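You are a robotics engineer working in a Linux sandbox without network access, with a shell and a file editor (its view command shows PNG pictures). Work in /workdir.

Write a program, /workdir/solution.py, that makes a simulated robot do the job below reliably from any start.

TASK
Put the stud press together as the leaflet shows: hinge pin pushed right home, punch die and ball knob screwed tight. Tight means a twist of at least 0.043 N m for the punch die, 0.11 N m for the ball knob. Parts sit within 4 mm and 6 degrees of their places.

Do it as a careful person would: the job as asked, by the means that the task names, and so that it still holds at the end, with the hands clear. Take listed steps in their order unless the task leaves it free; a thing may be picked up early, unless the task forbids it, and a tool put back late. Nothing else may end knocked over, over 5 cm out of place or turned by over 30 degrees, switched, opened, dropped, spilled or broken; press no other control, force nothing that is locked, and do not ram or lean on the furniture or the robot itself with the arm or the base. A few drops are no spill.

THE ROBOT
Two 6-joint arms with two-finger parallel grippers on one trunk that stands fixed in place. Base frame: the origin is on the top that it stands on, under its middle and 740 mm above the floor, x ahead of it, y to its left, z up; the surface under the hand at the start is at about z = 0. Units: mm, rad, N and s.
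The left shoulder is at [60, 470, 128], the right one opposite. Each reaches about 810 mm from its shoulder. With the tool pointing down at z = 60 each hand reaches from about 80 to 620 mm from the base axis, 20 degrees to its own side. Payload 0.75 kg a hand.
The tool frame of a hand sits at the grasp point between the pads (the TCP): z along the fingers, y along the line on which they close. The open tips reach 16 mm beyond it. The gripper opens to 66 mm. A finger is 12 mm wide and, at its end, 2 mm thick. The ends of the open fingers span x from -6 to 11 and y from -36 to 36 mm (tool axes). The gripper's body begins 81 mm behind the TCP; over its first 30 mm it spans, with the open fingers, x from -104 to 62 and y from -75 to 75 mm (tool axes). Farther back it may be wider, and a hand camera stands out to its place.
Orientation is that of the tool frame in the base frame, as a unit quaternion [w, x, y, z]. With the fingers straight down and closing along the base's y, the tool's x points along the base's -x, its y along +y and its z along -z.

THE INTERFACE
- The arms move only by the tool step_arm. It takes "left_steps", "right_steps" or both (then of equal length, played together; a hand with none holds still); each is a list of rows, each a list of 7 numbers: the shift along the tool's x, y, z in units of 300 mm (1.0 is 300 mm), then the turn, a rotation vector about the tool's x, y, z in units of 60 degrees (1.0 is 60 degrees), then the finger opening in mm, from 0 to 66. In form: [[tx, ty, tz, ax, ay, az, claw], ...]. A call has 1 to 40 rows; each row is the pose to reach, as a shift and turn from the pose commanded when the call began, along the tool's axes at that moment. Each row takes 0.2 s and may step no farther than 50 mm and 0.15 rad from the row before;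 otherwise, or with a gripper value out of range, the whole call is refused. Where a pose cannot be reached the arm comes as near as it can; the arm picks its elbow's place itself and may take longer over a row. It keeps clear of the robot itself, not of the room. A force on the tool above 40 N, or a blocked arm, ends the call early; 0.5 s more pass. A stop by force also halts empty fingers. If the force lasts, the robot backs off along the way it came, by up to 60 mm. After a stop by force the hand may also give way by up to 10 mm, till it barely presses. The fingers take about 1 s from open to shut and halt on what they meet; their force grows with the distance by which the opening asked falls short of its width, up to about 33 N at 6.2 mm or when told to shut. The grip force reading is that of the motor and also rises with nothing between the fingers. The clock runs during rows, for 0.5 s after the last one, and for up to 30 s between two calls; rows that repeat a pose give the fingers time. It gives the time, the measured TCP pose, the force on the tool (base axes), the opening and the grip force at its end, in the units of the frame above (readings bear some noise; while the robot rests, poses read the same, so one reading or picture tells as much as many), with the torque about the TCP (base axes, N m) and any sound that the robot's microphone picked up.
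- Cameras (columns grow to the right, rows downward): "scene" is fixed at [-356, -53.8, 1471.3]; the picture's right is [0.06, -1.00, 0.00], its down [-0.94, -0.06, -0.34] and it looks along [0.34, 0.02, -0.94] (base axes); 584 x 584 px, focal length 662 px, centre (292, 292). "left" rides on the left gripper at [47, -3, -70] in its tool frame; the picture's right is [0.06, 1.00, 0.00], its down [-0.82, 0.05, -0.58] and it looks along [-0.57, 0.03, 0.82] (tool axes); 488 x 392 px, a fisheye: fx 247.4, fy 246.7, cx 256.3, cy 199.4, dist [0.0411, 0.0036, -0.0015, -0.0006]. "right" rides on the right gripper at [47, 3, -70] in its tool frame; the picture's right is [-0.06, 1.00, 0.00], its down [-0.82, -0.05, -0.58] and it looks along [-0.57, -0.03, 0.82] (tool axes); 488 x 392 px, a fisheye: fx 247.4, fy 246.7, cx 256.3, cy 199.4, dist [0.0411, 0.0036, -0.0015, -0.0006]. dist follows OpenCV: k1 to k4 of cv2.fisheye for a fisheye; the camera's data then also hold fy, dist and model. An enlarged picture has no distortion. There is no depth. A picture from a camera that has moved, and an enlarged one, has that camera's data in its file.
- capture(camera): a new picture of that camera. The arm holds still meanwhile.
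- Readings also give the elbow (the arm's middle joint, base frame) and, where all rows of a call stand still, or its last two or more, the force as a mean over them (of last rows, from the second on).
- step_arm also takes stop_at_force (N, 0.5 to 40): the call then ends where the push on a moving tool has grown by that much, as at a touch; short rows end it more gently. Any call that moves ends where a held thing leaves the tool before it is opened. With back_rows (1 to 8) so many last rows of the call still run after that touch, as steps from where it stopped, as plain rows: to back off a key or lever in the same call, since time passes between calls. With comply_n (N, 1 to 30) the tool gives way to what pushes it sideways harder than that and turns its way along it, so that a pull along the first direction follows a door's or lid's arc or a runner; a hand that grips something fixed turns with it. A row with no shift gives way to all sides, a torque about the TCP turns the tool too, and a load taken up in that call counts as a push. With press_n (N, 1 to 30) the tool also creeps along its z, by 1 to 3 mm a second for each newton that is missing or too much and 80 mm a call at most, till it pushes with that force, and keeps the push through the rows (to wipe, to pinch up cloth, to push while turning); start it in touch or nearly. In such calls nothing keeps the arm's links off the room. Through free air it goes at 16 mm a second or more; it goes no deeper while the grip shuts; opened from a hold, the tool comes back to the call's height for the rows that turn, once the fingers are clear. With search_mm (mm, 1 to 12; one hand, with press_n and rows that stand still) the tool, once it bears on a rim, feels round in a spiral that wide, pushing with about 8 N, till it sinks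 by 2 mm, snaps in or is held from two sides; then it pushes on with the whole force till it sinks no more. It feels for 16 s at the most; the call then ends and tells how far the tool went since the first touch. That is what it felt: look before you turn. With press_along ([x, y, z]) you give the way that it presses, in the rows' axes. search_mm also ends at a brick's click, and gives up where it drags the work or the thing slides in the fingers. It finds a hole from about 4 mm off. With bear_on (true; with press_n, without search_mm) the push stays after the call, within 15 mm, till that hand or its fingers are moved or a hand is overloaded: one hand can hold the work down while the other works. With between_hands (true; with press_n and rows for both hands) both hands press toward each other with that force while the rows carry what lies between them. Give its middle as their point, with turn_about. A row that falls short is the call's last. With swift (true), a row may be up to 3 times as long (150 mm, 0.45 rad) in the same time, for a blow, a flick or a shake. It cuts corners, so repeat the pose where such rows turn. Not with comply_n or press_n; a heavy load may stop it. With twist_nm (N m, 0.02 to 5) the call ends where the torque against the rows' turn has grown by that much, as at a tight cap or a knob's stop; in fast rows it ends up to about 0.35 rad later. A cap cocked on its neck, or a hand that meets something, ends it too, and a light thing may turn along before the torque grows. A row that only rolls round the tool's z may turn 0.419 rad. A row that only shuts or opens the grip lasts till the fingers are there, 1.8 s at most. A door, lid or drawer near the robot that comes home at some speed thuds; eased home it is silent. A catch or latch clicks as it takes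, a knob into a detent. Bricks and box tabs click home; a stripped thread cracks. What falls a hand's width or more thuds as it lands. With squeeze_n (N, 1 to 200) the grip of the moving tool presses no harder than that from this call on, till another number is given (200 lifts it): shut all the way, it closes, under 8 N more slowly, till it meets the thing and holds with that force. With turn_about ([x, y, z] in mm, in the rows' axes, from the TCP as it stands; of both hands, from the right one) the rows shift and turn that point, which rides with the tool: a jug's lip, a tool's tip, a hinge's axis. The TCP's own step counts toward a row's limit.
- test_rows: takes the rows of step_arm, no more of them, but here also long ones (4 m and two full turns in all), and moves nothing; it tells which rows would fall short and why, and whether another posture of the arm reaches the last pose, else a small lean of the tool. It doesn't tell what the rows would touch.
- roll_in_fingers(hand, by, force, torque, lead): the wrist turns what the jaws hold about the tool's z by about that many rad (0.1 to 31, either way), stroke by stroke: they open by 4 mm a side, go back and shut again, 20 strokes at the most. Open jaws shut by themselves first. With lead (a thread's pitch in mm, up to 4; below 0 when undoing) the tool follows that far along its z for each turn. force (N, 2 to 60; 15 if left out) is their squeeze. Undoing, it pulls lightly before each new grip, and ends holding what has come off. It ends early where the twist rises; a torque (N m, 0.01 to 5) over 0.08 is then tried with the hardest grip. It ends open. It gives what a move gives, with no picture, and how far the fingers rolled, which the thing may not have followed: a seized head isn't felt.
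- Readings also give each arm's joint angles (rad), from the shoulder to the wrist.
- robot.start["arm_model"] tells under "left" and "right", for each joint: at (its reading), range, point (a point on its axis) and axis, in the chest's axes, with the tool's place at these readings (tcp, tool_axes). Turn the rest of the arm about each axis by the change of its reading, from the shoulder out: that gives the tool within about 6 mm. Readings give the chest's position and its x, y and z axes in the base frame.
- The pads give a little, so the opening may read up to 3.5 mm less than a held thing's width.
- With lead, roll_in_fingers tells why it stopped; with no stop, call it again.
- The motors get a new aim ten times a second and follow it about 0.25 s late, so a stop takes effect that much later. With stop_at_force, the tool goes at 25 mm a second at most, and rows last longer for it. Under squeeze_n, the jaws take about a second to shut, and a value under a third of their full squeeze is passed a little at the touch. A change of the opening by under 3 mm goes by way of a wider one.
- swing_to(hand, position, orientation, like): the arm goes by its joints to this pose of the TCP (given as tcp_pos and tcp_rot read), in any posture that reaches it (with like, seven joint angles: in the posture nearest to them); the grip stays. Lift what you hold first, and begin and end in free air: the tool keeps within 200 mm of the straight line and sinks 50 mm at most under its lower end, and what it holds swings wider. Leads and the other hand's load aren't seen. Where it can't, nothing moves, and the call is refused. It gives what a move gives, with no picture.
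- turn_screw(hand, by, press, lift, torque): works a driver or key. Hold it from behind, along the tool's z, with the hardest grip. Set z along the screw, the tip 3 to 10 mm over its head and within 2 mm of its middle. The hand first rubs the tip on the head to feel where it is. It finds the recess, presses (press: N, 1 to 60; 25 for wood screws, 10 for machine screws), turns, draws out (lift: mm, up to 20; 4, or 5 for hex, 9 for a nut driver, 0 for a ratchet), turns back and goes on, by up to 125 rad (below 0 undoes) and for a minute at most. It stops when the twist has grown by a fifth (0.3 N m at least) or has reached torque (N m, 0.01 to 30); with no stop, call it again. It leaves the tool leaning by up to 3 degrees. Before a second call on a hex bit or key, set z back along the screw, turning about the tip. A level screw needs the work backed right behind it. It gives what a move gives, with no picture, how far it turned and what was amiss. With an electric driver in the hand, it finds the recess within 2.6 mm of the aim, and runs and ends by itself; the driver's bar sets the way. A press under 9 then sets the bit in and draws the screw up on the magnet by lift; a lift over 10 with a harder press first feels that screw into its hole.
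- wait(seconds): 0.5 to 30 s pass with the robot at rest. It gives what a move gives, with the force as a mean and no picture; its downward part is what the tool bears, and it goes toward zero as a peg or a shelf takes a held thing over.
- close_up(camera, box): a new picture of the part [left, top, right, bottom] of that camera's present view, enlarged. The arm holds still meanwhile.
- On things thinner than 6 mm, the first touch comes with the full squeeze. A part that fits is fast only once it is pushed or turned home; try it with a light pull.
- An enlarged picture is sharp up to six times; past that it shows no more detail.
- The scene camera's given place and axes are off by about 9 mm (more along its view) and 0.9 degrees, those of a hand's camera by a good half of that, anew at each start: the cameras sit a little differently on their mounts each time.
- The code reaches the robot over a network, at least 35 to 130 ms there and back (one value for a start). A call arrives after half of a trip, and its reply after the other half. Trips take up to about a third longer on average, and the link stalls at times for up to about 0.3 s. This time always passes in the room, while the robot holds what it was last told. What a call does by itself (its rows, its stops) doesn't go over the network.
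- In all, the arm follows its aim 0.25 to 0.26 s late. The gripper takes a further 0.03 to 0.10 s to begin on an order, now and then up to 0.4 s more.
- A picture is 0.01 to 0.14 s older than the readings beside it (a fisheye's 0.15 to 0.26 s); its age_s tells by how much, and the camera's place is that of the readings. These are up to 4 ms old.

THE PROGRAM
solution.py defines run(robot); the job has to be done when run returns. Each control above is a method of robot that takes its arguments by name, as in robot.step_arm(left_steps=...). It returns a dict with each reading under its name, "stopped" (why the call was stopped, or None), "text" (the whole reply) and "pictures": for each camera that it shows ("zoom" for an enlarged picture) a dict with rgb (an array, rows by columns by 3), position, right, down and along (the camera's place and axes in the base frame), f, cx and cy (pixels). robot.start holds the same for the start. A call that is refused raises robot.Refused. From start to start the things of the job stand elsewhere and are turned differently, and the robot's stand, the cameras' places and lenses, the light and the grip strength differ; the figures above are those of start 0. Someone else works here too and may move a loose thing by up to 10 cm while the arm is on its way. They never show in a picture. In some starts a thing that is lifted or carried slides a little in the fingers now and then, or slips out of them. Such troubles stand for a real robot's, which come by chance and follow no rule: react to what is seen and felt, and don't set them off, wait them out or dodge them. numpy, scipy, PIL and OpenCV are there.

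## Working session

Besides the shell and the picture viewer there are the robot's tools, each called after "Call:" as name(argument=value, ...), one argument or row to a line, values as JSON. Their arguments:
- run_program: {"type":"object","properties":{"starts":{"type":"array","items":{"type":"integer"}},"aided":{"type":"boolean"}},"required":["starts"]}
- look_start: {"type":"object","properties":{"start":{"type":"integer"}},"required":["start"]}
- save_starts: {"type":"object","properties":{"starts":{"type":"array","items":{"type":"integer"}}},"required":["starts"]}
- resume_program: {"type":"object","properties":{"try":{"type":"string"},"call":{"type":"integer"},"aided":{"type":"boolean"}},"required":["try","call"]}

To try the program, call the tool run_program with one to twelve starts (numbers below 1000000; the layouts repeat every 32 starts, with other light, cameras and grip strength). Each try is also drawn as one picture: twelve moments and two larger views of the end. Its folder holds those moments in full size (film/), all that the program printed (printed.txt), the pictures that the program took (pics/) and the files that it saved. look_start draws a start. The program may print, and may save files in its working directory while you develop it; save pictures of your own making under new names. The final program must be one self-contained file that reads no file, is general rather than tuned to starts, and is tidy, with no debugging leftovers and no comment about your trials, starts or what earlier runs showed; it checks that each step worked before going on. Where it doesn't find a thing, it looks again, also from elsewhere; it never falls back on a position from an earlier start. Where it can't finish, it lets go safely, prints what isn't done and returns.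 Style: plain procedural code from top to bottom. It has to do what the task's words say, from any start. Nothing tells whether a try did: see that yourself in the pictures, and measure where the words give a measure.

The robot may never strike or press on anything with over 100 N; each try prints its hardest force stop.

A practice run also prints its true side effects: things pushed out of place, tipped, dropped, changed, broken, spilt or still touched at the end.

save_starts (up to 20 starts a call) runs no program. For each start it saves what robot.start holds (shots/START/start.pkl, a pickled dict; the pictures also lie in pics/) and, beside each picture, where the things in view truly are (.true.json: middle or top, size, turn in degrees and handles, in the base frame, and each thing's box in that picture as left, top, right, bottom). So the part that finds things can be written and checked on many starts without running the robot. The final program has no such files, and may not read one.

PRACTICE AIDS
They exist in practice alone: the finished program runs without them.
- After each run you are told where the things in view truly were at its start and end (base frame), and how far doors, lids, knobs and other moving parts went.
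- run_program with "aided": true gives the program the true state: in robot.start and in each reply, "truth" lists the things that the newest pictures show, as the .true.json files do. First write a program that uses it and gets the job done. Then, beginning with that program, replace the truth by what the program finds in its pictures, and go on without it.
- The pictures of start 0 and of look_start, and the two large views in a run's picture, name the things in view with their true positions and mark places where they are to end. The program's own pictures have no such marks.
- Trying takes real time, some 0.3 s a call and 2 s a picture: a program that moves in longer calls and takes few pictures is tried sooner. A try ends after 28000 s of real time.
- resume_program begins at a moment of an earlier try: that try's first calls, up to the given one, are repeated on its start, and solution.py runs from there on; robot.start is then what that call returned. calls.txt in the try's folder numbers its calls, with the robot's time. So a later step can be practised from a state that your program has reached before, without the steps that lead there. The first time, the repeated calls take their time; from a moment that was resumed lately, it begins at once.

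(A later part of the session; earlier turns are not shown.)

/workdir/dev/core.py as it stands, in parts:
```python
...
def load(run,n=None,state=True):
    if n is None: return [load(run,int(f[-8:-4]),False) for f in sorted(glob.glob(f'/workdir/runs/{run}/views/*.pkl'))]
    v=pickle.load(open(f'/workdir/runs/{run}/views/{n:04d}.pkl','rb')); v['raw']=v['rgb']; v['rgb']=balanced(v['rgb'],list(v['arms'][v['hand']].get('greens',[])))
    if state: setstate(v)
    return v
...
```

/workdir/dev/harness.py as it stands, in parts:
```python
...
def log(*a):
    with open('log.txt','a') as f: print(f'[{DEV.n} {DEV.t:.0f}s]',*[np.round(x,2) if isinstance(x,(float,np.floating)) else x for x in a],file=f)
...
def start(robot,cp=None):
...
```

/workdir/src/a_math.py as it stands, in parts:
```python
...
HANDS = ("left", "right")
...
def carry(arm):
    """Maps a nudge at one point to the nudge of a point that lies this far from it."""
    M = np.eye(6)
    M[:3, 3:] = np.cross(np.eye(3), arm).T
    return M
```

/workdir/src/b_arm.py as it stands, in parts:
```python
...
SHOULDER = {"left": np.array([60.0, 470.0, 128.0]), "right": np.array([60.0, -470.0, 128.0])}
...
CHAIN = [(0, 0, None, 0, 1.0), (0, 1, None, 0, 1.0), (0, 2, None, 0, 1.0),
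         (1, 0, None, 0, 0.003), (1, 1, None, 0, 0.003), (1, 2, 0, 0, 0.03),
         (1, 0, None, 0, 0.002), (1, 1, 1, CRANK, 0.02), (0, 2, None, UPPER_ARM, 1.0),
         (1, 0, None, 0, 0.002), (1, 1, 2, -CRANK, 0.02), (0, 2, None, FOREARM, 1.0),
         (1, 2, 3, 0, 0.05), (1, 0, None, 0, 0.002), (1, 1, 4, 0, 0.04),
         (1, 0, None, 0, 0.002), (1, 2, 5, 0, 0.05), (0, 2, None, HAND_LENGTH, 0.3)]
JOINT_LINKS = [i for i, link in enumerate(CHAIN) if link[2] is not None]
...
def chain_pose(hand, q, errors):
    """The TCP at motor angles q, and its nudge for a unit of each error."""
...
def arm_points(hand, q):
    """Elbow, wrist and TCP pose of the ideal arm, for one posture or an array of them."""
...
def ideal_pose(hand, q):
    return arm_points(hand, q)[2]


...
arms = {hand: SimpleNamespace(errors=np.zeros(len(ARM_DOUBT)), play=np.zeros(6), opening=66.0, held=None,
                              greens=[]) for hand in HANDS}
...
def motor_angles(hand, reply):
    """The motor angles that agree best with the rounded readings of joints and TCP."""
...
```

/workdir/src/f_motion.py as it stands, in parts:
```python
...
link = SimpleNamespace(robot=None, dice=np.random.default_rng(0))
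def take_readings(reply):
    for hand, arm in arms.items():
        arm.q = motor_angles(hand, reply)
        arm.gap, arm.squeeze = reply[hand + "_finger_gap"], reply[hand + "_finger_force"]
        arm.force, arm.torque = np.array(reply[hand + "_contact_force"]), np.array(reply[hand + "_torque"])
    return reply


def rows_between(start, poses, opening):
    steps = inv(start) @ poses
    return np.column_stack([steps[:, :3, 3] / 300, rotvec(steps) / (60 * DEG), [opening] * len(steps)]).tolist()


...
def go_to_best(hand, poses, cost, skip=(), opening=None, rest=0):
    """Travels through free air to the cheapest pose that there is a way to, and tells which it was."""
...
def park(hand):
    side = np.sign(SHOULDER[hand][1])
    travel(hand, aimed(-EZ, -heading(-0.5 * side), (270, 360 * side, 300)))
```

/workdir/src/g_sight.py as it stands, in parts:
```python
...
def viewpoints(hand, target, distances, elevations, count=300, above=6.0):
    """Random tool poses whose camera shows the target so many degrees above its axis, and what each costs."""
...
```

```bash
cd /workdir; cat src/d_image.py dev/harness.py dev/exp8.py dev/exp9.py dev/ed.py dev/last.sh dev/build.py dev/core.py
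```

```text
# ---------------------------------------------------------------- pictures

TABLE_GREEN = np.array([79.0, 100.0, 82.0])


def project(view, X):
    """Array coordinates of points given in the camera's axes."""
    lens = view["lens"]
    if lens.get("model") == "fisheye":
        r = np.hypot(X[..., 0], X[..., 1]) + 1e-9
        t, k = np.arctan2(r, X[..., 2]), lens["dist"]
        s = t * (1 + t ** 2 * (k[0] + t ** 2 * (k[1] + t ** 2 * (k[2] + t ** 2 * k[3])))) / r
        s = np.where(t < 1.35, s, 1e3)
    else:
        s = 1 / np.maximum(X[..., 2], 1e-3)
    return np.stack([lens["cx"] - 0.5 + lens["f"] * s * X[..., 0],
                     lens["cy"] - 0.5 + lens.get("fy", lens["f"]) * s * X[..., 1]], -1)


def pixel_rays(view, uv):
    """Directions, in the camera's axes, of array coordinates."""
    lens, uv = view["lens"], np.asarray(uv, float)
    x = (uv[..., 0] + 0.5 - lens["cx"]) / lens["f"]
    y = (uv[..., 1] + 0.5 - lens["cy"]) / lens.get("fy", lens["f"])
    if lens.get("model") != "fisheye":
        return unit(np.stack([x, y, np.ones_like(x)], -1))
    bent, k = np.hypot(x, y) + 1e-12, lens["dist"]
    t = bent
    for _ in range(6):
        t = bent / (1 + t ** 2 * (k[0] + t ** 2 * (k[1] + t ** 2 * (k[2] + t ** 2 * k[3]))))
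    return np.stack([x / bent * np.sin(t), y / bent * np.sin(t), np.cos(t)], -1)


def in_picture(view, uv, margin=3):
    rows, columns = view["rgb"].shape[:2]
    inside = np.all((uv > margin) & (uv < [columns - 1 - margin, rows - 1 - margin]), -1)
    if view["lens"].get("model") == "fisheye":
        inside &= norm(uv - [view["lens"]["cx"], view["lens"]["cy"]]) < 262 - margin
    return inside


def sample(image, uv):
    flat = np.clip(uv, -9, 9999).reshape(-1, 2).astype(np.float32)
    padded = np.pad(flat, ((0, -len(flat) % 1024 + 1024), (0, 0))).reshape(-1, 1024, 2)
    values = cv2.remap(image, padded, None, cv2.INTER_LINEAR, borderMode=cv2.BORDER_REPLICATE)
    return values.reshape(-1, *image.shape[2:])[:len(flat)].reshape(uv.shape[:-1] + image.shape[2:])


def ramp(x, low, high):
    return np.clip((x - low) / (high - low), 0, 1)


def balanced(rgb, greens):
    """The picture without its camera's colour cast; `greens` collects how that camera shows the table."""
    rgb = cv2.GaussianBlur(np.asarray(rgb, np.float32), (0, 0), 0.6)
    c = rgb[::3, ::3].reshape(-1, 3)
    c = c[(c[:, 1] > 1.08 * np.maximum(c[:, 0], c[:, 2])) & (c[:, 1] > 35)]
    if len(c) > 1500:
        greens.append(np.median(c, 0))
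    return rgb * np.float32(TABLE_GREEN / np.median(greens or [TABLE_GREEN], 0))


def blue(c):
    r, g, b = np.moveaxis(c, -1, 0)
    return ramp((b - r) / (b + r + 20), 0.04, 0.17) * ramp((b - g) / (b + g + 20), -0.025, 0.055)


def white(c):
    return ramp(c.min(-1), 95, 125) * ramp(c.min(-1) / (c.max(-1) + 1), 0.7, 0.8)


def red(c):
    return ramp((c[..., 0] - c[..., 1]) / (c[..., 0] + c[..., 1] + 15), 0.2, 0.4)


def brass(c):
    r, g, b = np.moveaxis(c, -1, 0)
    return ramp((g - b) / (g + b + 10), 0.27, 0.42) * ramp(r / (g + 1), 0.75, 0.95)


def grey(c):
    r, g, b = np.moveaxis(c, -1, 0)
    return ramp((2 * g - r - b) / (g + 15), 0.24, 0.12) * ramp(np.abs(r - b) / (r + b + 30), 0.22, 0.12)


def dark(c):
    return grey(c) * ramp(c[..., 1], 140, 105)


def shiny(c):
    return ramp(c[..., 1], 100, 150) * ramp(c[..., 2] / (c[..., 0] + 1), 0.45, 0.7) * ramp(c[..., 0] / (c[..., 1] + 1), 0.8, 0.9)


def find_edges(view, uv, normal, reach, tint):
    """Looks along each normal for an edge: its distance in pixels and how sure it is.

    With a tint, the edge must lead from that colour to another; else any contrast will do.
    """
    steps = np.arange(-reach - 3, reach + 3.1, 0.5)
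    along = np.stack([-normal[:, 1], normal[:, 0]], 1)[:, None]
    line = uv[:, None] + steps[:, None] * normal[:, None]
    sides = [sample(view["rgb"], line + k * along) for k in (-1.2, 0, 1.2)]
    colour = sum(sides) / 3
    slope = norm(colour[:, 7:-5] - colour[:, 5:-7])
    askew = norm(sides[0] - sides[2])[:, 6:-6] / 2.4
    level = colour.mean(2)[:, 6:-6] + 30
    score = ramp(slope / level, 0.015, 0.2) * ramp(askew / (slope + 1e-3), 0.9, 0.4)
    if tint:
        share = tint(colour)
        score = np.sqrt(score) * np.maximum(share[:, 2:-10] - share[:, 10:-2], 0)
    peak = (slope >= np.roll(slope, 1, 1)) & (slope > np.roll(slope, -1, 1))
    peak[:, [0, -1]] = False
    score = score * peak * in_picture(view, line[:, 6:-6])
    steps, rows = steps[6:-6], np.arange(len(uv))
    strength = slope / (slope.max(1, keepdims=True) + 1e-6)
    best = np.argmax(score * (0.5 + strength) * np.exp(-0.7 * (steps / reach) ** 2), 1).clip(1, len(steps) - 2)
    a, b, c = slope[rows, best - 1], slope[rows, best], slope[rows, best + 1]
    return steps[best] + 0.25 * np.clip((a - c) / np.minimum(a - 2 * b + c, -1e-6), -1, 1), score[rows, best]


def edge_terms(view, camera, model, T, reach, screens=()):
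    """How the model at T misses the picture's edges: pixels, their rate per nudge of T, sureness."""
    eye = camera[:3, 3]
    points, along, out = contour(model, apply(inv(T), eye))
    points, along, out = apply(T, points), along @ T[:3, :3].T, out @ T[:3, :3].T
    back = inv(camera)
    uv = project(view, apply(back, points))
    keep = in_picture(view, uv) & (ray_depth(screens, eye, points) > 0.99)
    points, along, out, uv = points[keep], along[keep], out[keep], uv[keep]
    if not len(points):
        return np.zeros(0), np.zeros((0, 6)), np.zeros(0), uv
    run = project(view, apply(back, points + 0.1 * along)) - uv
    step = (project(view, apply(back, points + 0.1 * out)) - uv) / 0.1
    normal = unit(np.stack([-run[:, 1], run[:, 0]], 1))
    gain = np.sum(normal * step, 1)
    normal *= np.sign(gain)[:, None]
    miss, sure = find_edges(view, uv, normal, reach, model.get("tint"))
    rate = np.abs(gain)[:, None] * np.hstack([out, np.cross(points - T[:3, 3], out)])
    return miss, rate, sure, uv + normal * miss[:, None]


def pixels_per_mm(view, camera, point):
    return view["lens"]["f"] / norm(point - camera[:3, 3])


def fit_edges(views, cameras, screens, model, T, doubt, reaches, slack=0.01):
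    """Moves the model from T, a guess with the covariance `doubt`, onto the edges in the views.

    Edges are sought within each of the `reaches` (mm) in turn; each camera may be off by `slack` mm.
    Returns the pose, the information that the edges gave and the share of the outline found.
    """
    count, guess = len(views), T
    belief = np.diag([0] * 6 + [slack ** -2] * 3 * count)
    belief[:6, :6] = np.linalg.inv(doubt)
    own = np.zeros((count, 3))
    for reach in reaches:
        rows = []
        for k, (view, camera) in enumerate(zip(views, cameras)):
            scale = pixels_per_mm(view, camera, apply(T, model["middle"]))
            pixels = int(np.clip(reach * scale, 2, 24) + 0.5)
            miss, rate, sure, _ = edge_terms(view, camera, model, shift(*own[k]) @ T, pixels, screens[k])
            noise = max(0.5, pixels / 6, 0.12 * scale)
            rate = np.hstack([rate, np.kron(np.eye(count)[k], rate[:, :3])])
            trust = sure * min(1.0, 40 / max(1, sure.sum()))
            rows.append(np.column_stack([miss / noise, sure, trust, rate / noise]))
        rows = np.vstack(rows)
        miss, sure, trust, rate = *rows.T[:3], rows[:, 3:]
        pull, step = belief @ np.append(offset(T, guess), -own), np.zeros(len(belief))
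        for width in (2.5, 1.5, 1.0, 1.0):
            weight = trust / (1 + ((miss - rate @ step) / width) ** 2) ** 1.5
            known = (rate * weight[:, None]).T @ rate + belief
            step = np.linalg.solve(known, rate.T @ (weight * miss) + pull)
        T, own = nudge(T, step[:6]), own + step[6:].reshape(-1, 3)
    gained = known[:6, :6] - belief[:6, :6] - known[:6, 6:] @ np.linalg.solve(known[6:, 6:], known[6:, :6])
    found = (sure > 0.15) & (np.abs(miss - rate @ step) < 2.4)
    return T, gained, found.sum() / max(len(miss), 12)


def edge_layers(rgb, spread, heed=1.0):
    """For twelve directions of the normal, how clear an edge lies within `spread` pixels."""
    level = np.log(rgb + 25)
    gx, gy = cv2.Sobel(level, -1, 1, 0, scale=0.125), cv2.Sobel(level, -1, 0, 1, scale=0.125)
    c, s = (gx * gx - gy * gy) @ np.ones(3, np.float32), (gx * gy) @ np.full(3, 2, np.float32)
    power = np.hypot(c, s) + 1e-6
    strength = heed * np.sqrt(ramp(np.sqrt(power), 0.02, 0.16)) / power ** 3
    disc = cv2.getStructuringElement(cv2.MORPH_ELLIPSE, (2 * spread + 1,) * 2)
    layers = []
    for x, y, _ in heading(np.arange(12) * np.pi / 6).tolist():
        agreeing = np.maximum(c * x + s * y, 0)
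        layer = cv2.dilate(strength * agreeing * agreeing * agreeing, disc)
        layers.append(cv2.blur(layer, (spread // 2 * 2 + 1,) * 2))
    return np.array(layers) - 0.7 * np.mean(layers, 0)


def layer_of(normal):
    return np.round(azimuth(normal) * 12 / np.pi).astype(int) % 12

import sys,traceback
DEV=SimpleNamespace(n=0,t=0,truth={},views=[],last=None,t0=time.time())
def log(*a):
    with open('log.txt','a') as f: print(f'[{DEV.n} {DEV.t:.0f}s]',*[np.round(x,2) if isinstance(x,(float,np.floating)) else x for x in a],file=f)
NAMES={'stud press frame':'frame','cup die':'cup','return spring':'spring','press lever':'lever','hinge pin':'pin','punch die':'punch','ball knob':'knob','stud press leaflet':'leaflet'}
def _note(r):
    for t in r.get('truth') or []: DEV.truth[NAMES.get(t['name'],t['name'])]=t
    if 't' in r: DEV.t=r['t']
    DEV.last=r
def extra(r): return [l for l in r['text'].split('\n') if l and not l.startswith(('left_','right_','chest','t:','left joints','right joints'))]
class Proxy:
    def __init__(s,r): s.r=r; s.start=r.start; s.Refused=r.Refused; _note(r.start)
    def __getattr__(s,k):
        def f(**kw):
            DEV.n+=1; r=getattr(s.r,k)(**kw); _note(r)
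            if k not in('capture','close_up') and (extra(r) or r.get('stopped')): log('   >',k,{a:b for a,b in kw.items() if 'steps' not in a},r.get('stopped'),extra(r))
            return r
        return f
_as_view=as_view
def as_view(hand,picture):
    v=_as_view(hand,picture); v['n']=DEV.n
    os.makedirs('views',exist_ok=True)
    pickle.dump(dict(v,rgb=picture['rgb'],truth=dict(DEV.truth),world=dict(world),arms={h:dict(vars(a)) for h,a in arms.items()}),open(f'views/{DEV.n:04d}.pkl','wb'))
    return v
def checkpoint(tag,**more):
    pickle.dump(dict(n=DEV.n,arms={h:vars(a) for h,a in arms.items()},world=world,survey=vars(survey),truth=DEV.truth,more=more,job=vars(job) if 'job' in globals() else {}),open(f'cp_{tag}.pkl','wb')); log('CHECKPOINT',tag,'call',DEV.n,'real',round(time.time()-DEV.t0))
def restore(path):
    d=pickle.load(open(path,'rb')); DEV.n=d['n']; DEV.truth=d['truth']
    for h in HANDS: vars(arms[h]).update(d['arms'][h])
    world.clear(); world.update(d['world']); vars(survey).update(d['survey'])
    if 'job' in globals(): vars(job).update(d['job'])
    return d['more']
def begin(robot):
    link.robot=Proxy(robot)
    if 'left_tcp_pos' in robot.start: take_readings(robot.start)
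def truth(*names):
    link.robot.capture(camera='scene'); F=world.get('frame',np.eye(4))
    log('TRUTH',[(n,DEV.truth[n]['centre'],'in frame',apply(inv(F),DEV.truth[n]['centre']).round(1).tolist(),DEV.truth[n]['yaw'],DEV.truth[n]['tilt']) for n in names if n in DEV.truth])
def st(h,tag='',ref=None):
    a=arms[h]; T=tool_pose(h); F=world['frame']
    log(tag,h[0],'tcp(frame)',apply(inv(F),T[:3,3]).round(1),'lag',(offset(T,tool_pose(h,a.goal))*[1,1,1,57,57,57]).round(1),'F',(a.force@F[:3,:3]).round(1),'T',(a.torque@F[:3,:3]).round(2),'gap',a.gap,a.squeeze)
def true_frame():
    t=DEV.truth['frame']; return standing(*t['centre'][:2],0,(t['yaw']-90)*DEG)@inv(FRAME_MIDDLE)
def truth_world(hand,names=None):
    S=SHOULDER[hand]; a=azimuth((world['frame']@FRAME_MIDDLE)[:3,3]-S)-azimuth(np.array(DEV.truth['frame']['centre'])-S)
    M=shift(*S)@turn(EZ,a)@shift(*-S)
    for n,t in DEV.truth.items():
        if n=='frame' or (names and n not in names): continue
        c=t['centre']; y=t['yaw']*DEG
        if n in('die tray','lever tray'): T=standing(c[0],c[1],0,y+np.pi/2)
        elif n=='leaflet': T=standing(c[0],c[1],0,y+np.pi/2)@shift(-96,0,0)
        elif n=='lever': T=standing(c[0],c[1],23,y-np.pi/2)@shift(-95,-2.5,0)@turn(EZ,-18*DEG)
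        elif n=='knob': T=shift(c[0],c[1],c[2]-1)
        elif n=='pin': T=standing(*c,y)@turn(EX,t['tilt']*DEG)@shift(0,0,-28)
        else: T=standing(c[0],c[1],t['foot_top_z'][0])
        world[n]=M@T
def watch(h,point,elev=(5,25),dist=(150,220),r=50,direction=None):
    poses,cost=viewpoints(h,point,dist,elev,600,14)
    eyes=(poses@CAMERA)[:,:3,3]; S=surroundings(h,['table'])
    for i,e in enumerate(eyes):
        if (ray_depth(S,e,point+np.array([[0,0,0],[0,0,10],[0,0,-5.]]))<1-22/norm(e-point)).any(): cost[i]+=50
        if direction is not None: cost[i]+=20*angle_between(e-point,direction)
    go_to_best(h,poses,cost,rest=2); return peek(h,point,r)
def peek(h,point,r=50):
    return zoom(h,point,r)
def start(robot,cp=None):
    begin(robot)
    S=pickle.load(open(os.path.dirname(cp)+'/lens.pkl','rb')) if cp else {h:{k:v for k,v in robot.start['pictures'][h].items() if k!='rgb'} for h in HANDS}
    DEV.lens=S; pickle.dump(S,open('lens.pkl','wb'))
    if cp:
        m=restore(cp)
        for h in HANDS: arms[h].lens,arms[h].size={k:S[h][k] for k in ("f", "fy", "cx", "cy", "dist", "model")},np.array([488,392])
        return m
    for h in HANDS: as_view(h,robot.start['pictures'][h])
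def report(h):
    log(h,'offs',(arms[h].errors[JOINT_LINKS]*57.3).round(2),'mount',(arms[h].errors[-6:]*[1,1,1,57,57,57]).round(1),'frame err',(offset(true_frame(),world['frame'])[[0,1,5]]*[1,1,57]).round(1) if 'frame' in DEV.truth else '',[(round(float(s['share']),2),round(float(s['misfit']),1)) for s in survey.sightings if s['hand']==h])

def traced(name,fmt=lambda r,*a,**k: r):
    f=globals()[name]
    def g(*a,**k):
        r=f(*a,**k); log(name,fmt(r,*a,**k)); return r
    globals()[name]=g
traced('spot',lambda r,n,*a,**k:(n,[(round(float(x[1]),2),round(float(x[2]),2),apply(x[3],MODELS[n]['middle']).round().tolist()) for x in r[:2]]))
traced('look_closely',lambda r,h,n,*a:(n,r))
traced('search_frame',lambda r,*a:(r,round(float(survey.sightings[-1]['share']),2) if r else ''))
def compare(*names):
    link.robot.capture(camera='scene')
    for n in names or world:
        if n in DEV.truth and n in world: log('  cmp',n,(apply(world[n],MODELS[n]['middle'])-DEV.truth[n]['centre']).round(1),'yaw',round(azimuth(world[n][:3,0])/DEG),DEV.truth[n]['yaw'])

_home_in=home_in
def home_in(name,views,guesses,shifts,doubt,cameras=None,slack=1.0):
    T,sh=_home_in(name,views,guesses,shifts,doubt,cameras,slack)
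    if len(views)<=2:
        log('     fit',name,[v['n'] for v in views],round(float(sh),2),'moved',(offset(guesses[0],T)*[1,1,1,57,57,57]).round(1))
        os.makedirs('fits',exist_ok=True)
        for v,c in zip(views,cameras or [camera_pose(v) for v in views]): cv2.imwrite(f'fits/{v["n"]:04d}_{name}.png',draw(v,c,[(MODELS[name],T)],1,scr=screens(v,[name])))
    return T,sh
def rel(*names):
    link.robot.capture(camera='scene'); F=true_frame(); t=DEV.truth
    log('   TRUE frame',t['frame']['centre'],t['frame']['yaw']-90,t['frame']['tilt'],[(n,apply(inv(F),t[n]['centre']).round(1).tolist(),t[n]['yaw'],t[n]['tilt']) for n in names if n in t])
def hp(h,tag=''):
    T=inv(world['frame'])@held_pose(h); a=arms[h]; F=world['frame']
    log(tag,a.held,'at',T[:3,3].round(2),'axis',T[:3,2].round(3),'lag',(offset(tool_pose(h),tool_pose(h,a.goal))[:3]@F[:3,:3]).round(1),'F',(a.force@F[:3,:3]).round(1),'gap',a.gap)
def run(robot):
    start(robot,'/workdir/runs/016_start12/cp_seen.pkl'); 
    set_frame(); rel(); 
    for h in HANDS: study_frame(h,1); report(h)
    park('right'); checkpoint('frame'); h='left'
    place=world['frame']@shift(0,0,ANVIL_TOP-15)
    log(look_closely(h,'cup',world['cup']))
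    tool,c=choose_grasp(h,'cup',round_grasps(24.5,[-50,-55],11),36,22,place,(0,22)); log(c)
    take(h,'cup',tool,36); st(h,'took')
    slide(h,moved(tool_pose(h),z=32),5); rel('cup')
    bring(h,place,22,[0]); hp(h,'brought')
    line_up(h,place,20,apply(world['frame'],ANVIL_TOP*EZ)); hp(h,'lined'); rel('cup'); checkpoint('cupline')
    for g in (16,12,6,0,-3):
        slide(h,tool_for(h,place,g),2,lean=g<16); hp(h,f'gap {g}')
    rel('cup'); let_go(h,36); rel('cup'); peek('right',place[:3,3]+15*EZ,40); checkpoint('cup')
def raw(h,qs):
    a=arms[h]; P=ideal_pose(h,np.array([a.cmd]+list(qs))); a.cmd=qs[-1]
    take_readings(link.robot.step_arm(**{h+'_steps':rows_between(P[0],P[1:],a.opening)}))
def loop(h,tag):
    a=arms[h]; a.cmd=a.q.copy(); q0=a.q.copy(); out=[]; S=np.array([1,-1,1,1,-1,1.])
    for d in [4]*7+[-4]*12+[0,0]+[4]*10+[-30,30,-30,10,10,10,-10,-10,-10]:
        raw(h,[a.cmd+d*1e-3*S]); out.append((DEV.t,*(a.cmd-q0)*1e3*S,*(a.q-q0)*1e3*S))
    log(tag,q0); np.save(tag,np.array(out))
def run(robot):
    start(robot,'/workdir/runs/022_start12/cp_cupline.pkl'); h='left'
    slide(h,moved(tool_pose(h),z=15),4); slide(h,back(tool_pose(h),60),8); loop(h,'a')
    park(h); loop(h,'b'); park('right'); loop('right','c')
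def sub(f,a,b,n=1):
    f='/workdir/'+f; s=open(f).read(); assert s.count(a)>=1,(f,a); open(f,'w').write(s.replace(a,b) if n==0 else s.replace(a,b,n))
def cut(f,a,b,new):
    f='/workdir/'+f; s=open(f).read(); i=s.index(a); j=s.index(b,i+1) if b else len(s); open(f,'w').write(s[:i]+new+s[j:])
def add(f,t): open('/workdir/'+f,'a').write(t)
#!/bin/bash
# last.sh [n fits] [cols] [width]: log + montage of last fits of newest run
R=${R:-$(ls -d /workdir/runs/* | tail -1)}; echo $R; cut -c1-${3:-260} $R/log.txt | tail -${T:-70}
[ "${1:-0}" != 0 ] && python3 /workdir/dev/mont.py /tmp/m.png ${2:-4} 0.85 $(ls $R/fits/*.png | tail -$1)
import glob,sys
s=''.join(open(f).read() for f in sorted(glob.glob('/workdir/src/[a-z]_*.py')))
if len(sys.argv)>1: s+=''.join(open(f'/workdir/dev/{n}.py').read() for n in ['tools','harness']+sys.argv[1:])
compile(s,'solution.py','exec'); open('/workdir/solution.py','w').write(s); print(len(s.split('\n')),'lines')
import glob,pickle,sys,time,os,json
for _f in sorted(glob.glob('/workdir/src/[a-z]_*.py')): exec(compile(open(_f).read(),_f,'exec'))
exec(open('/workdir/dev/tools.py').read())
def load(run,n=None,state=True):
    if n is None: return [load(run,int(f[-8:-4]),False) for f in sorted(glob.glob(f'/workdir/runs/{run}/views/*.pkl'))]
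    v=pickle.load(open(f'/workdir/runs/{run}/views/{n:04d}.pkl','rb')); v['raw']=v['rgb']; v['rgb']=balanced(v['rgb'],list(v['arms'][v['hand']].get('greens',[])))
    if state: setstate(v)
    return v
def setstate(v):
    for h in HANDS: vars(arms[h]).update(v['arms'][h])
    world.clear(); world.update(v['world'])
def setcp(run,tag):
    d=pickle.load(open(f'/workdir/runs/{run}/cp_{tag}.pkl','rb'))
    for h in HANDS: vars(arms[h]).update(d['arms'][h])
    world.clear(); world.update(d['world']); vars(survey).update(d['survey'])
    if 'job' in globals(): vars(job).update(d['job'])
    if int(run[:3])<=15:
        for g in survey.sightings: g['pose']=g['pose']@shift(0,0,-1.8)
        adjust()
    return d
def tframe(v): t=v['truth']['frame']; return standing(*t['centre'][:2],0,(t['yaw']-90)*DEG)@inv(FRAME_MIDDLE)
def label(im,t): cv2.putText(im,str(t),(4,16),0,0.55,(0,255,255),2); return im
def logged(run):
    V={v['n']:v for v in load(run)}; out={}
    for l in open(f'/workdir/runs/{run}/log.txt'):
        w=l.split()
        if len(w)>3 and w[3]=='sweep': out.setdefault(w[2],[]).append(V[int(w[0][1:])])
        if len(w)>3 and w[2]=='close': out.setdefault(w[3],[]).append(V[int(w[0][1:])])
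    return out
def pic(v,sc=1,t=''): return label(cv2.resize(np.clip(v['rgb'],0,255).astype(np.uint8)[...,::-1].copy(),None,fx=sc,fy=sc,interpolation=cv2.INTER_AREA),t)
```

View /workdir/start0/pics/000_scene.png

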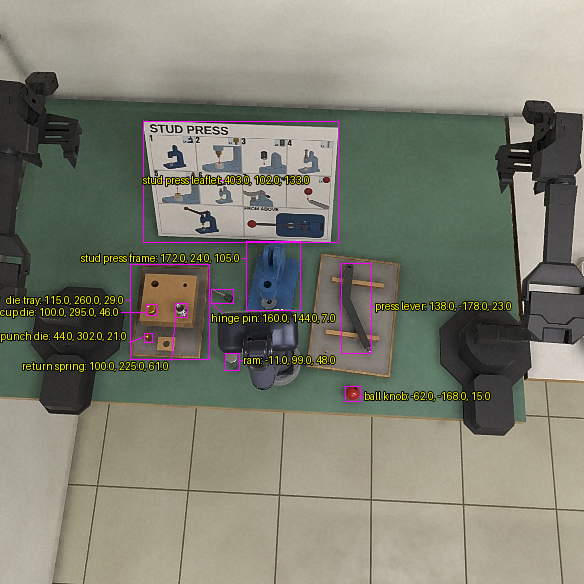

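```bash
cd /workdir; ls runs runs/023_start12 pics; cat dev/plot.py dev/tools.py dev/reach.py; cat runs/023_start12/log.txt; python3 - <<'E'
import numpy as np
np.set_printoptions(linewidth=200,precision=1,suppress=True)
print(np.load('runs/023_start12/a.npy'))
E
```

```text
pics:

runs:
002_start0
003_start0
004_start0
004_start32
004_start64
005_start0
005_start32
006_start0
007_start0
008_start0
009_start0
009_start5
009_start9
010_start5
010_start9
011_start15
011_start2
012_start2
013_start2
014_start0
014_start1
014_start12
014_start13
014_start14
014_start15
014_start3
014_start4
014_start5
014_start6
014_start8
014_start9
015_start0
015_start10
015_start11
015_start12
015_start13
015_start14
015_start5
015_start6
015_start7
015_start8
016_start1
016_start12
016_start14
016_start3
017_start12
018_start12
019_start12
020_start12
021_start12
022_start12
023_start12

runs/023_start12:
a.npy
b.npy
c.npy
calls.txt
film
film.png
lens.pkl
log.txt
printed.txt
solution.py
import numpy as np,cv2,sys
W=np.full((300*len(sys.argv[1:]),1800,3),255,np.uint8)
for r,f in enumerate(sys.argv[1:]):
    d=np.load(f)
    for j in range(6):
        o=np.array([j*300+150,r*300+150]); P=lambda a,b:tuple(np.int32(o+4*np.array([a,-b])))
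        for g in range(-30,31,10): cv2.line(W,P(g,-35),P(g,35),(220,220,220)); cv2.line(W,P(-35,g),P(35,g),(220,220,220))
        pts=[(0,0)]+list(zip(d[:,1+j],d[:,7+j]))
        for k in range(len(pts)-1): c=(255,0,0) if k<31 else (0,0,255); cv2.line(W,P(*pts[k]),P(*pts[k+1]),c); cv2.circle(W,P(*pts[k+1]),2,c,-1)
cv2.imwrite('/tmp/m.png',W)
import pickle,os,time
np.set_printoptions(precision=2,suppress=True,linewidth=170)
def draw(view,camera,items,sc=1,found=True,scr=()):
    im=np.clip(view['rgb'],0,255).astype(np.uint8)[...,::-1].copy(); im=cv2.resize(im,None,fx=sc,fy=sc,interpolation=cv2.INTER_CUBIC)
    for model,T in items:
        P,_,_=contour(model,apply(inv(T),camera[:3,3])); uv=project(view,apply(inv(camera)@T,P))
        if found:
            m,r,s,e=edge_terms(view,camera,model,T,3,scr)
            for u in e[s>0.15]: cv2.circle(im,tuple(np.round(((u+.5)*sc-.5)*8).astype(int)),6,(0,255,0),-1,cv2.LINE_AA,3)
        for u in uv[in_picture(view,uv)]: cv2.circle(im,tuple(np.round(((u+.5)*sc-.5)*8).astype(int)),5,(0,0,255),-1,cv2.LINE_AA,3)
    return im
def sheet(ims,cols,fn='/tmp/m.png'):
    h=max(i.shape[0] for i in ims); w=max(i.shape[1] for i in ims); W=np.zeros((h*((len(ims)+cols-1)//cols),w*cols,3),np.uint8)
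    for k,i in enumerate(ims): W[k//cols*h:k//cols*h+i.shape[0],k%cols*w:k%cols*w+i.shape[1]]=i
    cv2.imwrite(fn,W)
def toview(pic): return dict(rgb=cv2.GaussianBlur(pic['rgb'].astype(np.float32),(0,0),0.6),lens={k:v for k,v in pic.items() if k!='rgb'})
def campose(pic): return pose(np.stack([pic['right'],pic['down'],pic['along']],1),pic['position'])
def rect(view,C,O,U,V,ur,vr,sc=4,grid=10):
    u=np.arange(ur[0],ur[1],1/sc); v=np.arange(vr[1],vr[0],-1/sc); uu,vv=np.meshgrid(u,v)
    X=np.array(O)+uu[...,None]*np.array(U)+vv[...,None]*np.array(V)
    m=project(view,apply(inv(C),X)).astype(np.float32); im=cv2.remap(np.clip(view['rgb'],0,255).astype(np.uint8)[...,::-1].copy(),m,None,cv2.INTER_CUBIC)
    o=im.copy()
    for g in range(int(np.ceil(ur[0]/grid))*grid,int(ur[1]),grid):
        x=int((g-ur[0])*sc); cv2.line(o,(x,0),(x,9999),(0,255,255),1)
        if g%(2*grid)==0: [cv2.putText(i,str(g),(x+2,12),0,0.4,(0,0,255),1) for i in (im,o)]
    for g in range(int(np.ceil(vr[0]/grid))*grid,int(vr[1]),grid):
        y=int((vr[1]-g)*sc); cv2.line(o,(0,y),(9999,y),(0,255,255),1)
        if g%(2*grid)==0: [cv2.putText(i,str(g),(2,y-2),0,0.4,(0,0,255),1) for i in (im,o)]
    return cv2.addWeighted(im,0.75,o,0.25,0)
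exec(open('/workdir/dev/core.py').read())
for h in HANDS: arms[h].q=ideal_joints(h,aimed(-EZ,-EX,(300,SHOULDER[h][1],350))); arms[h].gap=66
world['leaflet']=standing(307,0); world['die tray']=standing(115,240); world['lever tray']=standing(120,-210)
LEV=pose(np.stack([EX,EZ,-EY],1),HINGE)
def best(h,place,grasps,ways,opening,spins=SPINS):
    out=[]
    for g in grasps:
        T=place@spins[:,None]@shift(0,0,np.array(ways))@g
        c=rate_poses(h,T,obstacles(),opening,want=15,need=1); out.append(c.min())
    return np.round(out,1)
for cx in (160,200):
  for F in (0,-30,-45,-60,-75,-90):
    Fr=world['frame']=standing(cx,10,0,F*DEG)@inv(FRAME_MIDDLE)
    print(cx,F,'axis',Fr[:2,3].round())
    print('  cup L',best('left',Fr@shift(0,0,20),round_grasps(24,[-50,-60],10),[0,20],32),'punch L',best('left',Fr@shift(0,0,70),round_grasps(10,[-65,-75,-85],8),[0,-14],26),'R',best('right',Fr@shift(0,0,70),round_grasps(10,[-65,-75,-85],8),[0,-14],26),
      'roll ram L/R',[best(h,Fr@shift(0,0,92),round_grasps(92,[0],8),[0,30],36) for h in HANDS],'ram L',best('left',Fr@shift(0,0,92),round_grasps(92,[0,30,50,-30,-50],8),[0,95],36))
    g=[shift(95,10,0)@turn(EZ,30*DEG)@turn(EZ,a)@turn(EY,b*DEG)@turn(EX,np.pi)@shift(0,0,-6) for a in (0,np.pi) for b in (-25,0,25)]
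    print('  lever R',best('right',Fr@LEV,g,[0],32,np.eye(4)[None]),'pin L',best('left',Fr@aimed(EY,EX,HINGE-23*EY),round_grasps(48,[90,60,30,0,-90,-60],8),[0,45],26),'knob R',best('right',Fr@LEV@STUD,round_grasps(14,[0],0),[0,40],45))
[133 199s]    > step_arm {} stopped in row 5 (left hand): the held thing left the tool; the commanded pose is now the measured one ['stopped in row 5 (left hand): the held thing left the tool; the commanded pose is now the measured one']
[173 233s] a [-0.68  0.43  1.85 -1.13  1.12  2.18]
[214 272s] b [-0.47 -0.38  1.72 -0.02  1.82  0.06]
[255 307s] c [ 0.52 -0.37  1.69 -0.07  1.79  0.05]
[[199.7   4.    4.    4.    4.    4.    4.   -0.7  -0.7   0.5   0.1   8.8   1.8]
 [200.5   8.    8.    8.    8.    8.    8.   -0.5  -0.7   2.2   2.1  10.5   3.9]
 [201.4  12.   12.   12.   12.   12.   12.    0.6  -0.7   5.1   7.4  14.1   9.2]
 [202.2  16.   16.   16.   16.   16.   16.    3.7  -0.4  11.9   9.2  21.   12. ]
 [203.   20.   20.   20.   20.   20.   20.    8.7  -0.6  14.3  12.7  21.1  16.2]
 [203.8  24.   24.   24.   24.   24.   24.   11.2   2.   20.7  17.2  29.7  25.1]
 [204.7  28.   28.   28.   28.   28.   28.   15.9   8.8  23.8  24.3  35.2  26. ]
 [205.5  24.   24.   24.   24.   24.   24.   15.8  10.   24.3  26.2  33.   25.8]
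 [206.3  20.   20.   20.   20.   20.   20.   15.9  10.   24.5  26.1  28.   17.9]
 [207.2  16.   16.   16.   16.   16.   16.   13.8  10.4  24.   16.1  26.1  17.8]
 [208.   12.   12.   12.   12.   12.   12.    9.6   9.6  19.6  12.8  17.4  14.1]
 [208.9   8.    8.    8.    8.    8.    8.    7.    8.9  17.8   8.9  17.   11.1]
 [209.8   4.    4.    4.    4.    4.    4.    2.2   6.5  16.5   4.4  14.1   5.1]
 [210.7   0.   -0.    0.    0.   -0.    0.   -2.8   0.8   7.5   2.8  10.3   4.1]
 [211.6  -4.   -4.   -4.   -4.   -4.   -4.   -5.2  -0.6   7.3  -3.    6.9  -0.3]
 [212.5  -8.   -8.   -8.   -8.   -8.   -8.  -10.3  -9.   -1.5  -5.2  -3.5  -5.3]
 [213.3 -12.  -12.  -12.  -12.  -12.  -12.  -13.4  -9.7  -1.5 -11.9  -3.1  -5.2]
 [214.2 -16.  -16.  -16.  -16.  -16.  -16.  -17.5 -13.8  -3.6 -16.8  -7.3 -11.6]
 [215.  -20.  -20.  -20.  -20.  -20.  -20.  -22.1 -17.2  -7.  -20.9  -7.4 -13.8]
 [215.8 -20.  -20.  -20.  -20.  -20.  -20.  -22.1 -17.2  -7.  -22.5  -6.8 -13.7]
 [216.7 -20.  -20.  -20.  -20.  -20.  -20.  -22.3 -17.2  -7.1 -22.5  -6.9 -13.9]
 [217.5 -16.  -16.  -16.  -16.  -16.  -16.  -22.3 -17.8  -8.5 -22.3  -9.  -13.8]
 [218.3 -12.  -12.  -12.  -12.  -12.  -12.  -22.3 -17.8  -8.7 -15.4  -9.1 -15.6]
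 [219.2  -8.   -8.   -8.   -8.   -8.   -8.  -22.  -17.6  -8.9 -11.5  -1.9 -15.6]
 [220.   -4.   -4.   -4.   -4.   -4.   -4.  -15.2 -18.   -8.8  -8.7  -2.   -6.9]
 [220.9   0.   -0.    0.    0.   -0.    0.  -12.8 -17.7  -3.2  -3.    5.6  -5.2]
 [221.8   4.    4.    4.    4.    4.    4.   -6.8 -17.7  -2.8  -1.7   5.2  -3. ]
 [222.6   8.    8.    8.    8.    8.    8.   -4.9 -16.9  -0.3   2.1   9.2   5. ]
 [223.5  12.   12.   12.   12.   12.   12.   -1.5  -9.9   4.   10.   15.9   5.1]
 [224.3  16.   16.   16.   16.   16.   16.    2.6  -6.9  11.9  10.3  22.9  14.1]
 [225.1  20.   20.   20.   20.   20.   20.    9.3  -3.7  15.7  10.4  23.3  18.2]
 [226.  -10.  -10.  -10.  -10.  -10.  -10.  -14.5  -7.3   3.9 -11.6   5.3  -1.8]
 [226.8  20.   20.   20.   20.   20.   20.    9.   -3.9  12.5  12.4  22.8  12.1]
 [227.7 -10.  -10.  -10.  -10.  -10.  -10.  -14.7  -7.4   3.7  -9.1   5.2  -3. ]
 [228.7   0.   -0.    0.    0.   -0.    0.  -11.9  -7.4   1.7   0.3   3.   -2.8]
 [229.5  10.   10.   10.   10.   10.   10.   -1.2  -7.3   3.7   5.7  10.5   5.6]
 [230.4  20.   20.   20.   20.   20.   20.    9.4  -4.   12.   16.   21.4  13.9]
 [231.2  10.   10.   10.   10.   10.   10.    9.1  -2.   14.    8.8  18.8  13.8]
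 [232.    0.   -0.    0.    0.   -0.    0.    0.   -1.5  10.3   0.1   7.2   7.2]
 [232.9 -10.  -10.  -10.  -10.  -10.  -10.  -14.   -9.6  -2.7  -6.6  -2.   -9.9]]
```

```bash
cd /workdir; cat > dev/exp10.py <<'E'
def raw(h,qs):
    a=arms[h]; P=ideal_pose(h,np.array([a.cmd]+list(qs))); a.cmd=qs[-1]
    take_readings(link.robot.step_arm(**{h+'_steps':rows_between(P[0],P[1:],a.opening)}))
def run(robot):
    import glob
    for s in (3,12,14):
        cp=f'/workdir/runs/016_start{s}/cp_seen.pkl'; d=pickle.load(open(cp,'rb'))
        if np.abs(motor_angles('left',robot.start)-d['arms']['left']['q']).max()<0.004 and np.abs(motor_angles('right',robot.start)-d['arms']['right']['q']).max()<0.004: break
    start(robot,cp); log(s); out=[]
    for h in HANDS:
        a=arms[h]
        for k in range(14):
            try:
                c=np.array([link.dice.uniform(50,250),SHOULDER[h][1]*link.dice.uniform(0,0.6),100])
                poses,cost=viewpoints(h,c,(200,300),(0,80)); go_to_best(h,poses,link.dice.uniform(size=len(cost)))
            except Setback as e: log(e); continue
            a.cmd=a.q.copy(); q0=a.q.copy(); S=np.array([1,-1,1,1,-1,1.])*1e-3
            for d,n in ((25,3),(10,3),(-45,3),(-10,3),(-10,3),(45,3),(10,3)):
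                raw(h,np.linspace(a.cmd,a.cmd+d*S,n+1)[1:]); out.append((HANDS.index(h),k,*a.cmd,*a.q,*a.force,*a.torque))
            a.play=np.sign(S)
        park(h)
    np.save('fr',np.array(out))
E
python3 dev/build.py exp10
```

```text
1809 lines
```

Call:
resume_program(
  try="016_start12",
  call=64,
)

```text
start 12: the program ran to its end; ended at 621 s after 232 calls; force stops 0; side effects: none; picture: runs/024_start12/film.png
truly, at the start (base frame, mm): stud press frame middle [230.0, 49.0, 105.0], turned 88.0 degrees; cup die middle [159.0, 269.0, 46.0], turned -92.0 degrees; return spring middle [156.0, 199.0, 61.0], turned -92.0 degrees; ram middle [2.0, 270.0, 48.0], turned -70.0 degrees; press lever middle [191.0, -204.0, 23.0], turned -67.0 degrees; hinge pin middle [202.0, 157.0, 16.0], turned -75.0 degrees; punch die middle [7.0, 183.0, 15.0], turned 9.0 degrees; ball knob middle [-15.0, -192.0, 16.0], turned 115.0 degrees; die tray middle [172.0, 233.0, 29.0], turned -92.0 degrees; stud press leaflet middle [460.0, 14.0, 133.0], turned -89.0 degrees; lever tray middle [179.0, -198.0, 9.0], turned -85.0 degrees
truly, at the end (base frame, mm): stud press frame middle [230.0, 49.0, 105.0], turned 88.0 degrees; cup die middle [159.0, 269.0, 46.0], turned -92.0 degrees; return spring middle [156.0, 199.0, 61.0], turned -92.0 degrees; ram middle [2.0, 270.0, 48.0], turned -70.0 degrees; press lever middle [191.0, -204.0, 23.0], turned -67.0 degrees; hinge pin middle [202.0, 157.0, 16.0], turned -75.0 degrees; punch die middle [7.0, 183.0, 15.0], turned 9.0 degrees; ball knob middle [-15.0, -192.0, 16.0], turned 115.0 degrees; die tray middle [172.0, 233.0, 29.0], turned -92.0 degrees; lever tray middle [179.0, -198.0, 9.0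], turned -85.0 degrees
```

Call:
resume_program(
  try="016_start3",
  call=56,
)

```text
start 3: the program ran to its end; ended at 573 s after 228 calls; force stops 0; side effects: none; picture: runs/025_start3/film.png
truly, at the start (base frame, mm): stud press frame middle [227.0, -16.0, 105.0], turned -93.0 degrees; cup die middle [144.0, 261.0, 46.0], turned -93.0 degrees; return spring middle [141.0, 191.0, 61.0], turned -93.0 degrees; ram middle [89.0, 139.0, 48.0], turned -67.0 degrees; press lever middle [190.0, -204.0, 23.0], turned -67.0 degrees; hinge pin middle [255.0, 87.0, 7.0], turned 120.0 degrees; punch die middle [98.0, 192.0, 21.0], turned 105.0 degrees; ball knob middle [-17.0, -257.0, 16.0], turned 74.0 degrees; stud press leaflet middle [451.0, -32.0, 133.0], turned -89.0 degrees; die tray middle [157.0, 225.0, 29.0], turned -93.0 degrees; lever tray middle [179.0, -198.0, 9.0], turned -85.0 degrees
truly, at the end (base frame, mm): stud press frame middle [227.0, -16.0, 105.0], turned -93.0 degrees; cup die middle [144.0, 261.0, 46.0], turned -93.0 degrees; return spring middle [141.0, 191.0, 61.0], turned -93.0 degrees; ram middle [89.0, 139.0, 48.0], turned -67.0 degrees; press lever middle [190.0, -204.0, 23.0], turned -67.0 degrees; hinge pin middle [255.0, 87.0, 7.0], turned 120.0 degrees; punch die middle [98.0, 192.0, 21.0], turned 105.0 degrees; ball knob middle [-17.0, -257.0, 16.0], turned 74.0 degrees; die tray middle [157.0, 225.0, 29.0], turned -93.0 degrees; lever tray middle [179.0, -198.0, 9.0], turned -85.0 degrees; stud press leaflet middle [451.0, -32.0, 133.0], turned -89.0 degrees
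```

```bash
cd /workdir; ls runs/024_start12 runs/025_start3; cat runs/024_start12/log.txt runs/025_start3/log.txt; cat > dev/fr3.py <<'E'
exec(open('/workdir/dev/core.py').read())
np.set_printoptions(precision=2,linewidth=200)
def grav(h,q):
    # gravity moment arms per joint for masses at elbow, wrist, hand
    T,r=chain_pose(h,q,np.zeros(len(CHAIN))); r=r[:,JOINT_LINKS]
    e,w,_=arm_points(h,q); out=[]
    for p,last in ((e,2),(w,4),(T[:3,3],6)):
        J=(carry(p-T[:3,3])@r)[2].copy(); J[last:]=0; out.append(-J/1000)
    return np.array(out),r
for run in ('024_start12','025_start3'):
    D=np.load(f'/workdir/runs/{run}/fr.npy')
    for hi,h in enumerate(HANDS):
        d=D[D[:,0]==hi]; n=len(d)//7; d=d.reshape(n,7,-1)
        lag=(d[...,2:8]-d[...,8:14])*1e3
        tau=np.array([[grav(h,x[8:14])[1].T@np.append(x[14:17]/1000,x[17:20]) for x in r] for r in d])
        G=np.array([grav(h,r[0,8:14])[0] for r in d])
        a=lag-lag.mean(1,keepdims=True); b=tau-tau.mean(1,keepdims=True)
        kp=(a*b).sum((0,1))/(a*a).sum((0,1)); print(run,h,'kp',kp*1e3,'res mrad',(b/kp-a).std((0,1)))
        S=np.array([1,-1,1,1,-1,1.]); u=tau/kp*S
        hi_=u[:,[0,1,5,6]].mean(1); lo_=u[:,[2,3,4]].mean(1)
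        half=(hi_-lo_)/2; mid=(hi_+lo_)/2*S
        print(' half mean',half.mean(0),'sd',half.std(0),' mid mean',mid.mean(0),'sd',mid.std(0))
        print(' scatter hi',u[:,[0,1,5,6]].std(1).mean(0),'by step',(u-mid[:,None]*S).mean(0)[:,:3].T.round(1).tolist())
        g=G[:,0]*0.7+G[:,1]*1.2+G[:,2]*0.5
        for j in range(6):
            A=np.column_stack([np.ones(n),np.abs(g[:,j])]); c=np.linalg.lstsq(A,half[:,j],rcond=None)[0]
            B=np.column_stack([np.ones(n),g[:,j]]); c2=np.linalg.lstsq(B,mid[:,j],rcond=None)[0]
            print('   j',j,'half',c,'res',round((A@c-half[:,j]).std(),2),'| mid',c2,'res',round((B@c2-mid[:,j]).std(),2),'g range',g[:,j].min().round(2),g[:,j].max().round(2))
E
python3 dev/fr3.py
```

```text
runs/024_start12:
calls.txt
film
film.png
fr.npy
lens.pkl
log.txt
pics
printed.txt
solution.py

runs/025_start3:
calls.txt
film
film.png
fr.npy
lens.pkl
log.txt
pics
printed.txt
solution.py
[64 188s] 12
[56 171s] 3
024_start12 left kp [ -26.11  -24.37 -180.74  -40.61  210.54  -10.82] res mrad [30.88 17.18  2.95 10.98  2.76  4.72]
 half mean [5.59 8.96 8.7  5.36 4.55 7.08] sd [30.78 16.44  2.54 10.4   1.41  1.84]  mid mean [-0.86 -7.85 -0.49 -0.04 -0.56  0.16] sd [2.16 3.88 0.54 2.31 0.3  0.91]
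 scatter hi [4.42 5.04 0.83 2.15 0.32 1.77] by step [[4.6, 6.6, -3.7, -8.0, -5.0, 4.9, 6.2], [8.4, 11.0, -7.0, -8.9, -11.0, 9.0, 7.5], [9.0, 8.3, -9.0, -8.5, -8.6, 8.7, 8.7]]
   j 0 half [5.59 0.  ] res 30.78 | mid [-0.86  0.  ] res 2.16 g range -0.0 -0.0
   j 1 half [ 0.17 16.95] res 16.21 | mid [  1.18 -17.39] res 2.67 g range 0.22 0.78
   j 2 half [ 0.28 19.99] res 1.38 | mid [ 0.33 -1.93] res 0.5 g range 0.15 0.53
   j 3 half [  29.36 -450.51] res 8.35 | mid [ -0.07 -40.06] res 0.69 g range -0.08 0.06
   j 4 half [  5.94 -32.64] res 1.03 | mid [-0.31  6.95] res 0.14 g range -0.09 0.02
   j 5 half [7.08 0.  ] res 1.84 | mid [ 0.16 -0.  ] res 0.91 g range -0.0 0.0
024_start12 right kp [ -11.79  -12.44 -190.04  -44.64  203.32  -10.59] res mrad [60.31 33.54  3.11  8.19  3.16  4.74]
 half mean [3.19 7.36 8.92 4.76 5.02 6.61] sd [59.61 32.68  2.33  7.73  1.59  1.87]  mid mean [ -1.27 -13.54  -0.27  -0.08  -0.49  -0.07] sd [5.61 7.78 0.57 1.31 0.37 0.7 ]
 scatter hi [10.61  8.47  0.85  1.74  0.4   2.46] by step [[3.8, 3.7, 1.1, -1.4, -9.3, 0.9, 4.5], [11.0, 4.0, -7.0, -9.3, -5.8, 5.2, 9.3], [8.7, 9.2, -8.8, -8.8, -9.1, 9.1, 8.8]]
   j 0 half [3.19 0.  ] res 59.61 | mid [-1.27  0.  ] res 5.61 g range -0.0 -0.0
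   j 1 half [-1.87 16.61] res 32.5 | mid [ -2.84 -19.26] res 6.66 g range 0.16 0.88
   j 2 half [ 1.87 15.77] res 1.74 | mid [ 0.41 -1.53] res 0.55 g range 0.21 0.56
   j 3 half [ 3.07 37.62] res 7.68 | mid [  0.05 -18.97] res 0.9 g range -0.07 0.07
   j 4 half [ 5.23 -6.02] res 1.58 | mid [-0.3   7.26] res 0.26 g range -0.09 0.04
   j 5 half [6.61 0.  ] res 1.87 | mid [-0.07 -0.  ] res 0.7 g range -0.0 0.0
025_start3 left kp [   2.31  -17.59 -181.85  -48.37  200.63  -10.79] res mrad [365.89  28.48   3.09   9.31   3.72   5.05]
 half mean [-17.92   9.85   9.86   5.13   5.27   7.82] sd [363.91  27.25   2.68   8.72   1.53   1.55]  mid mean [ -2.72 -11.21  -0.39  -0.28  -0.6    0.38] sd [23.71  4.81  0.54  1.62  0.33  0.83]
 scatter hi [50.11  8.39  0.96  1.61  0.38  2.07] by step [[-44.2, -16.0, 44.6, 5.5, 3.7, 3.9, -15.5], [9.7, 9.6, -8.0, -11.6, -10.0, 9.8, 10.2], [9.9, 9.9, -10.0, -9.7, -9.9, 10.2, 9.4]]
   j 0 half [-17.92   0.  ] res 363.91 | mid [-2.72  0.  ] res 23.71 g range -0.0 -0.0
   j 1 half [5.19 8.64] res 27.23 | mid [ -4.5  -12.44] res 4.48 g range 0.35 0.83
   j 2 half [-1.3  25.61] res 1.64 | mid [-0.77  0.87] res 0.54 g range 0.24 0.55
   j 3 half [  0.31 104.08] res 8.4 | mid [ -0.08 -27.12] res 0.85 g range -0.07 0.08
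   j 4 half [  6.66 -30.61] res 1.38 | mid [-0.38  6.96] res 0.2 g range -0.08 0.05
   j 5 half [7.82 0.  ] res 1.55 | mid [ 0.38 -0.  ] res 0.83 g range -0.0 0.0
025_start3 right kp [ -60.39   -2.99 -200.41  -31.1   270.14  -12.74] res mrad [ 15.41 127.43   3.43  10.03   3.61   4.58]
 half mean [7.12 4.27 9.35 6.34 4.73 6.19] sd [ 14.54 110.8    1.67   8.89   1.78   1.99]  mid mean [  0.42 -78.53  -0.23   0.55  -0.44   0.23] sd [ 1.97 44.28  0.79  2.54  0.41  0.81]
 scatter hi [ 3.15 57.86  1.27  2.75  0.57  1.78] by step [[5.9, 8.6, -7.4, -6.7, -7.3, 7.8, 6.2], [6.2, -4.7, 25.8, -26.0, -12.6, -2.3, 18.0], [9.3, 9.8, -10.0, -8.8, -9.2, 9.5, 8.9]]
   j 0 half [7.12 0.  ] res 14.54 | mid [0.42 0.  ] res 1.97 g range -0.0 -0.0
   j 1 half [-36.88  65.2 ] res 109.93 | mid [  14.28 -147.04] res 31.53 g range 0.31 1.05
   j 2 half [-2.05 23.68] res 0.8 | mid [-1.1  1.8] res 0.79 g range 0.33 0.57
   j 3 half [  6.99 -14.4 ] res 8.89 | mid [  0.09 -45.95] res 1.12 g range -0.08 0.06
   j 4 half [  6.58 -53.3 ] res 1.31 | mid [-0.4   4.14] res 0.37 g range -0.08 0.06
   j 5 half [6.19 0.  ] res 1.99 | mid [0.23 0.  ] res 0.81 g range -0.0 0.0
```

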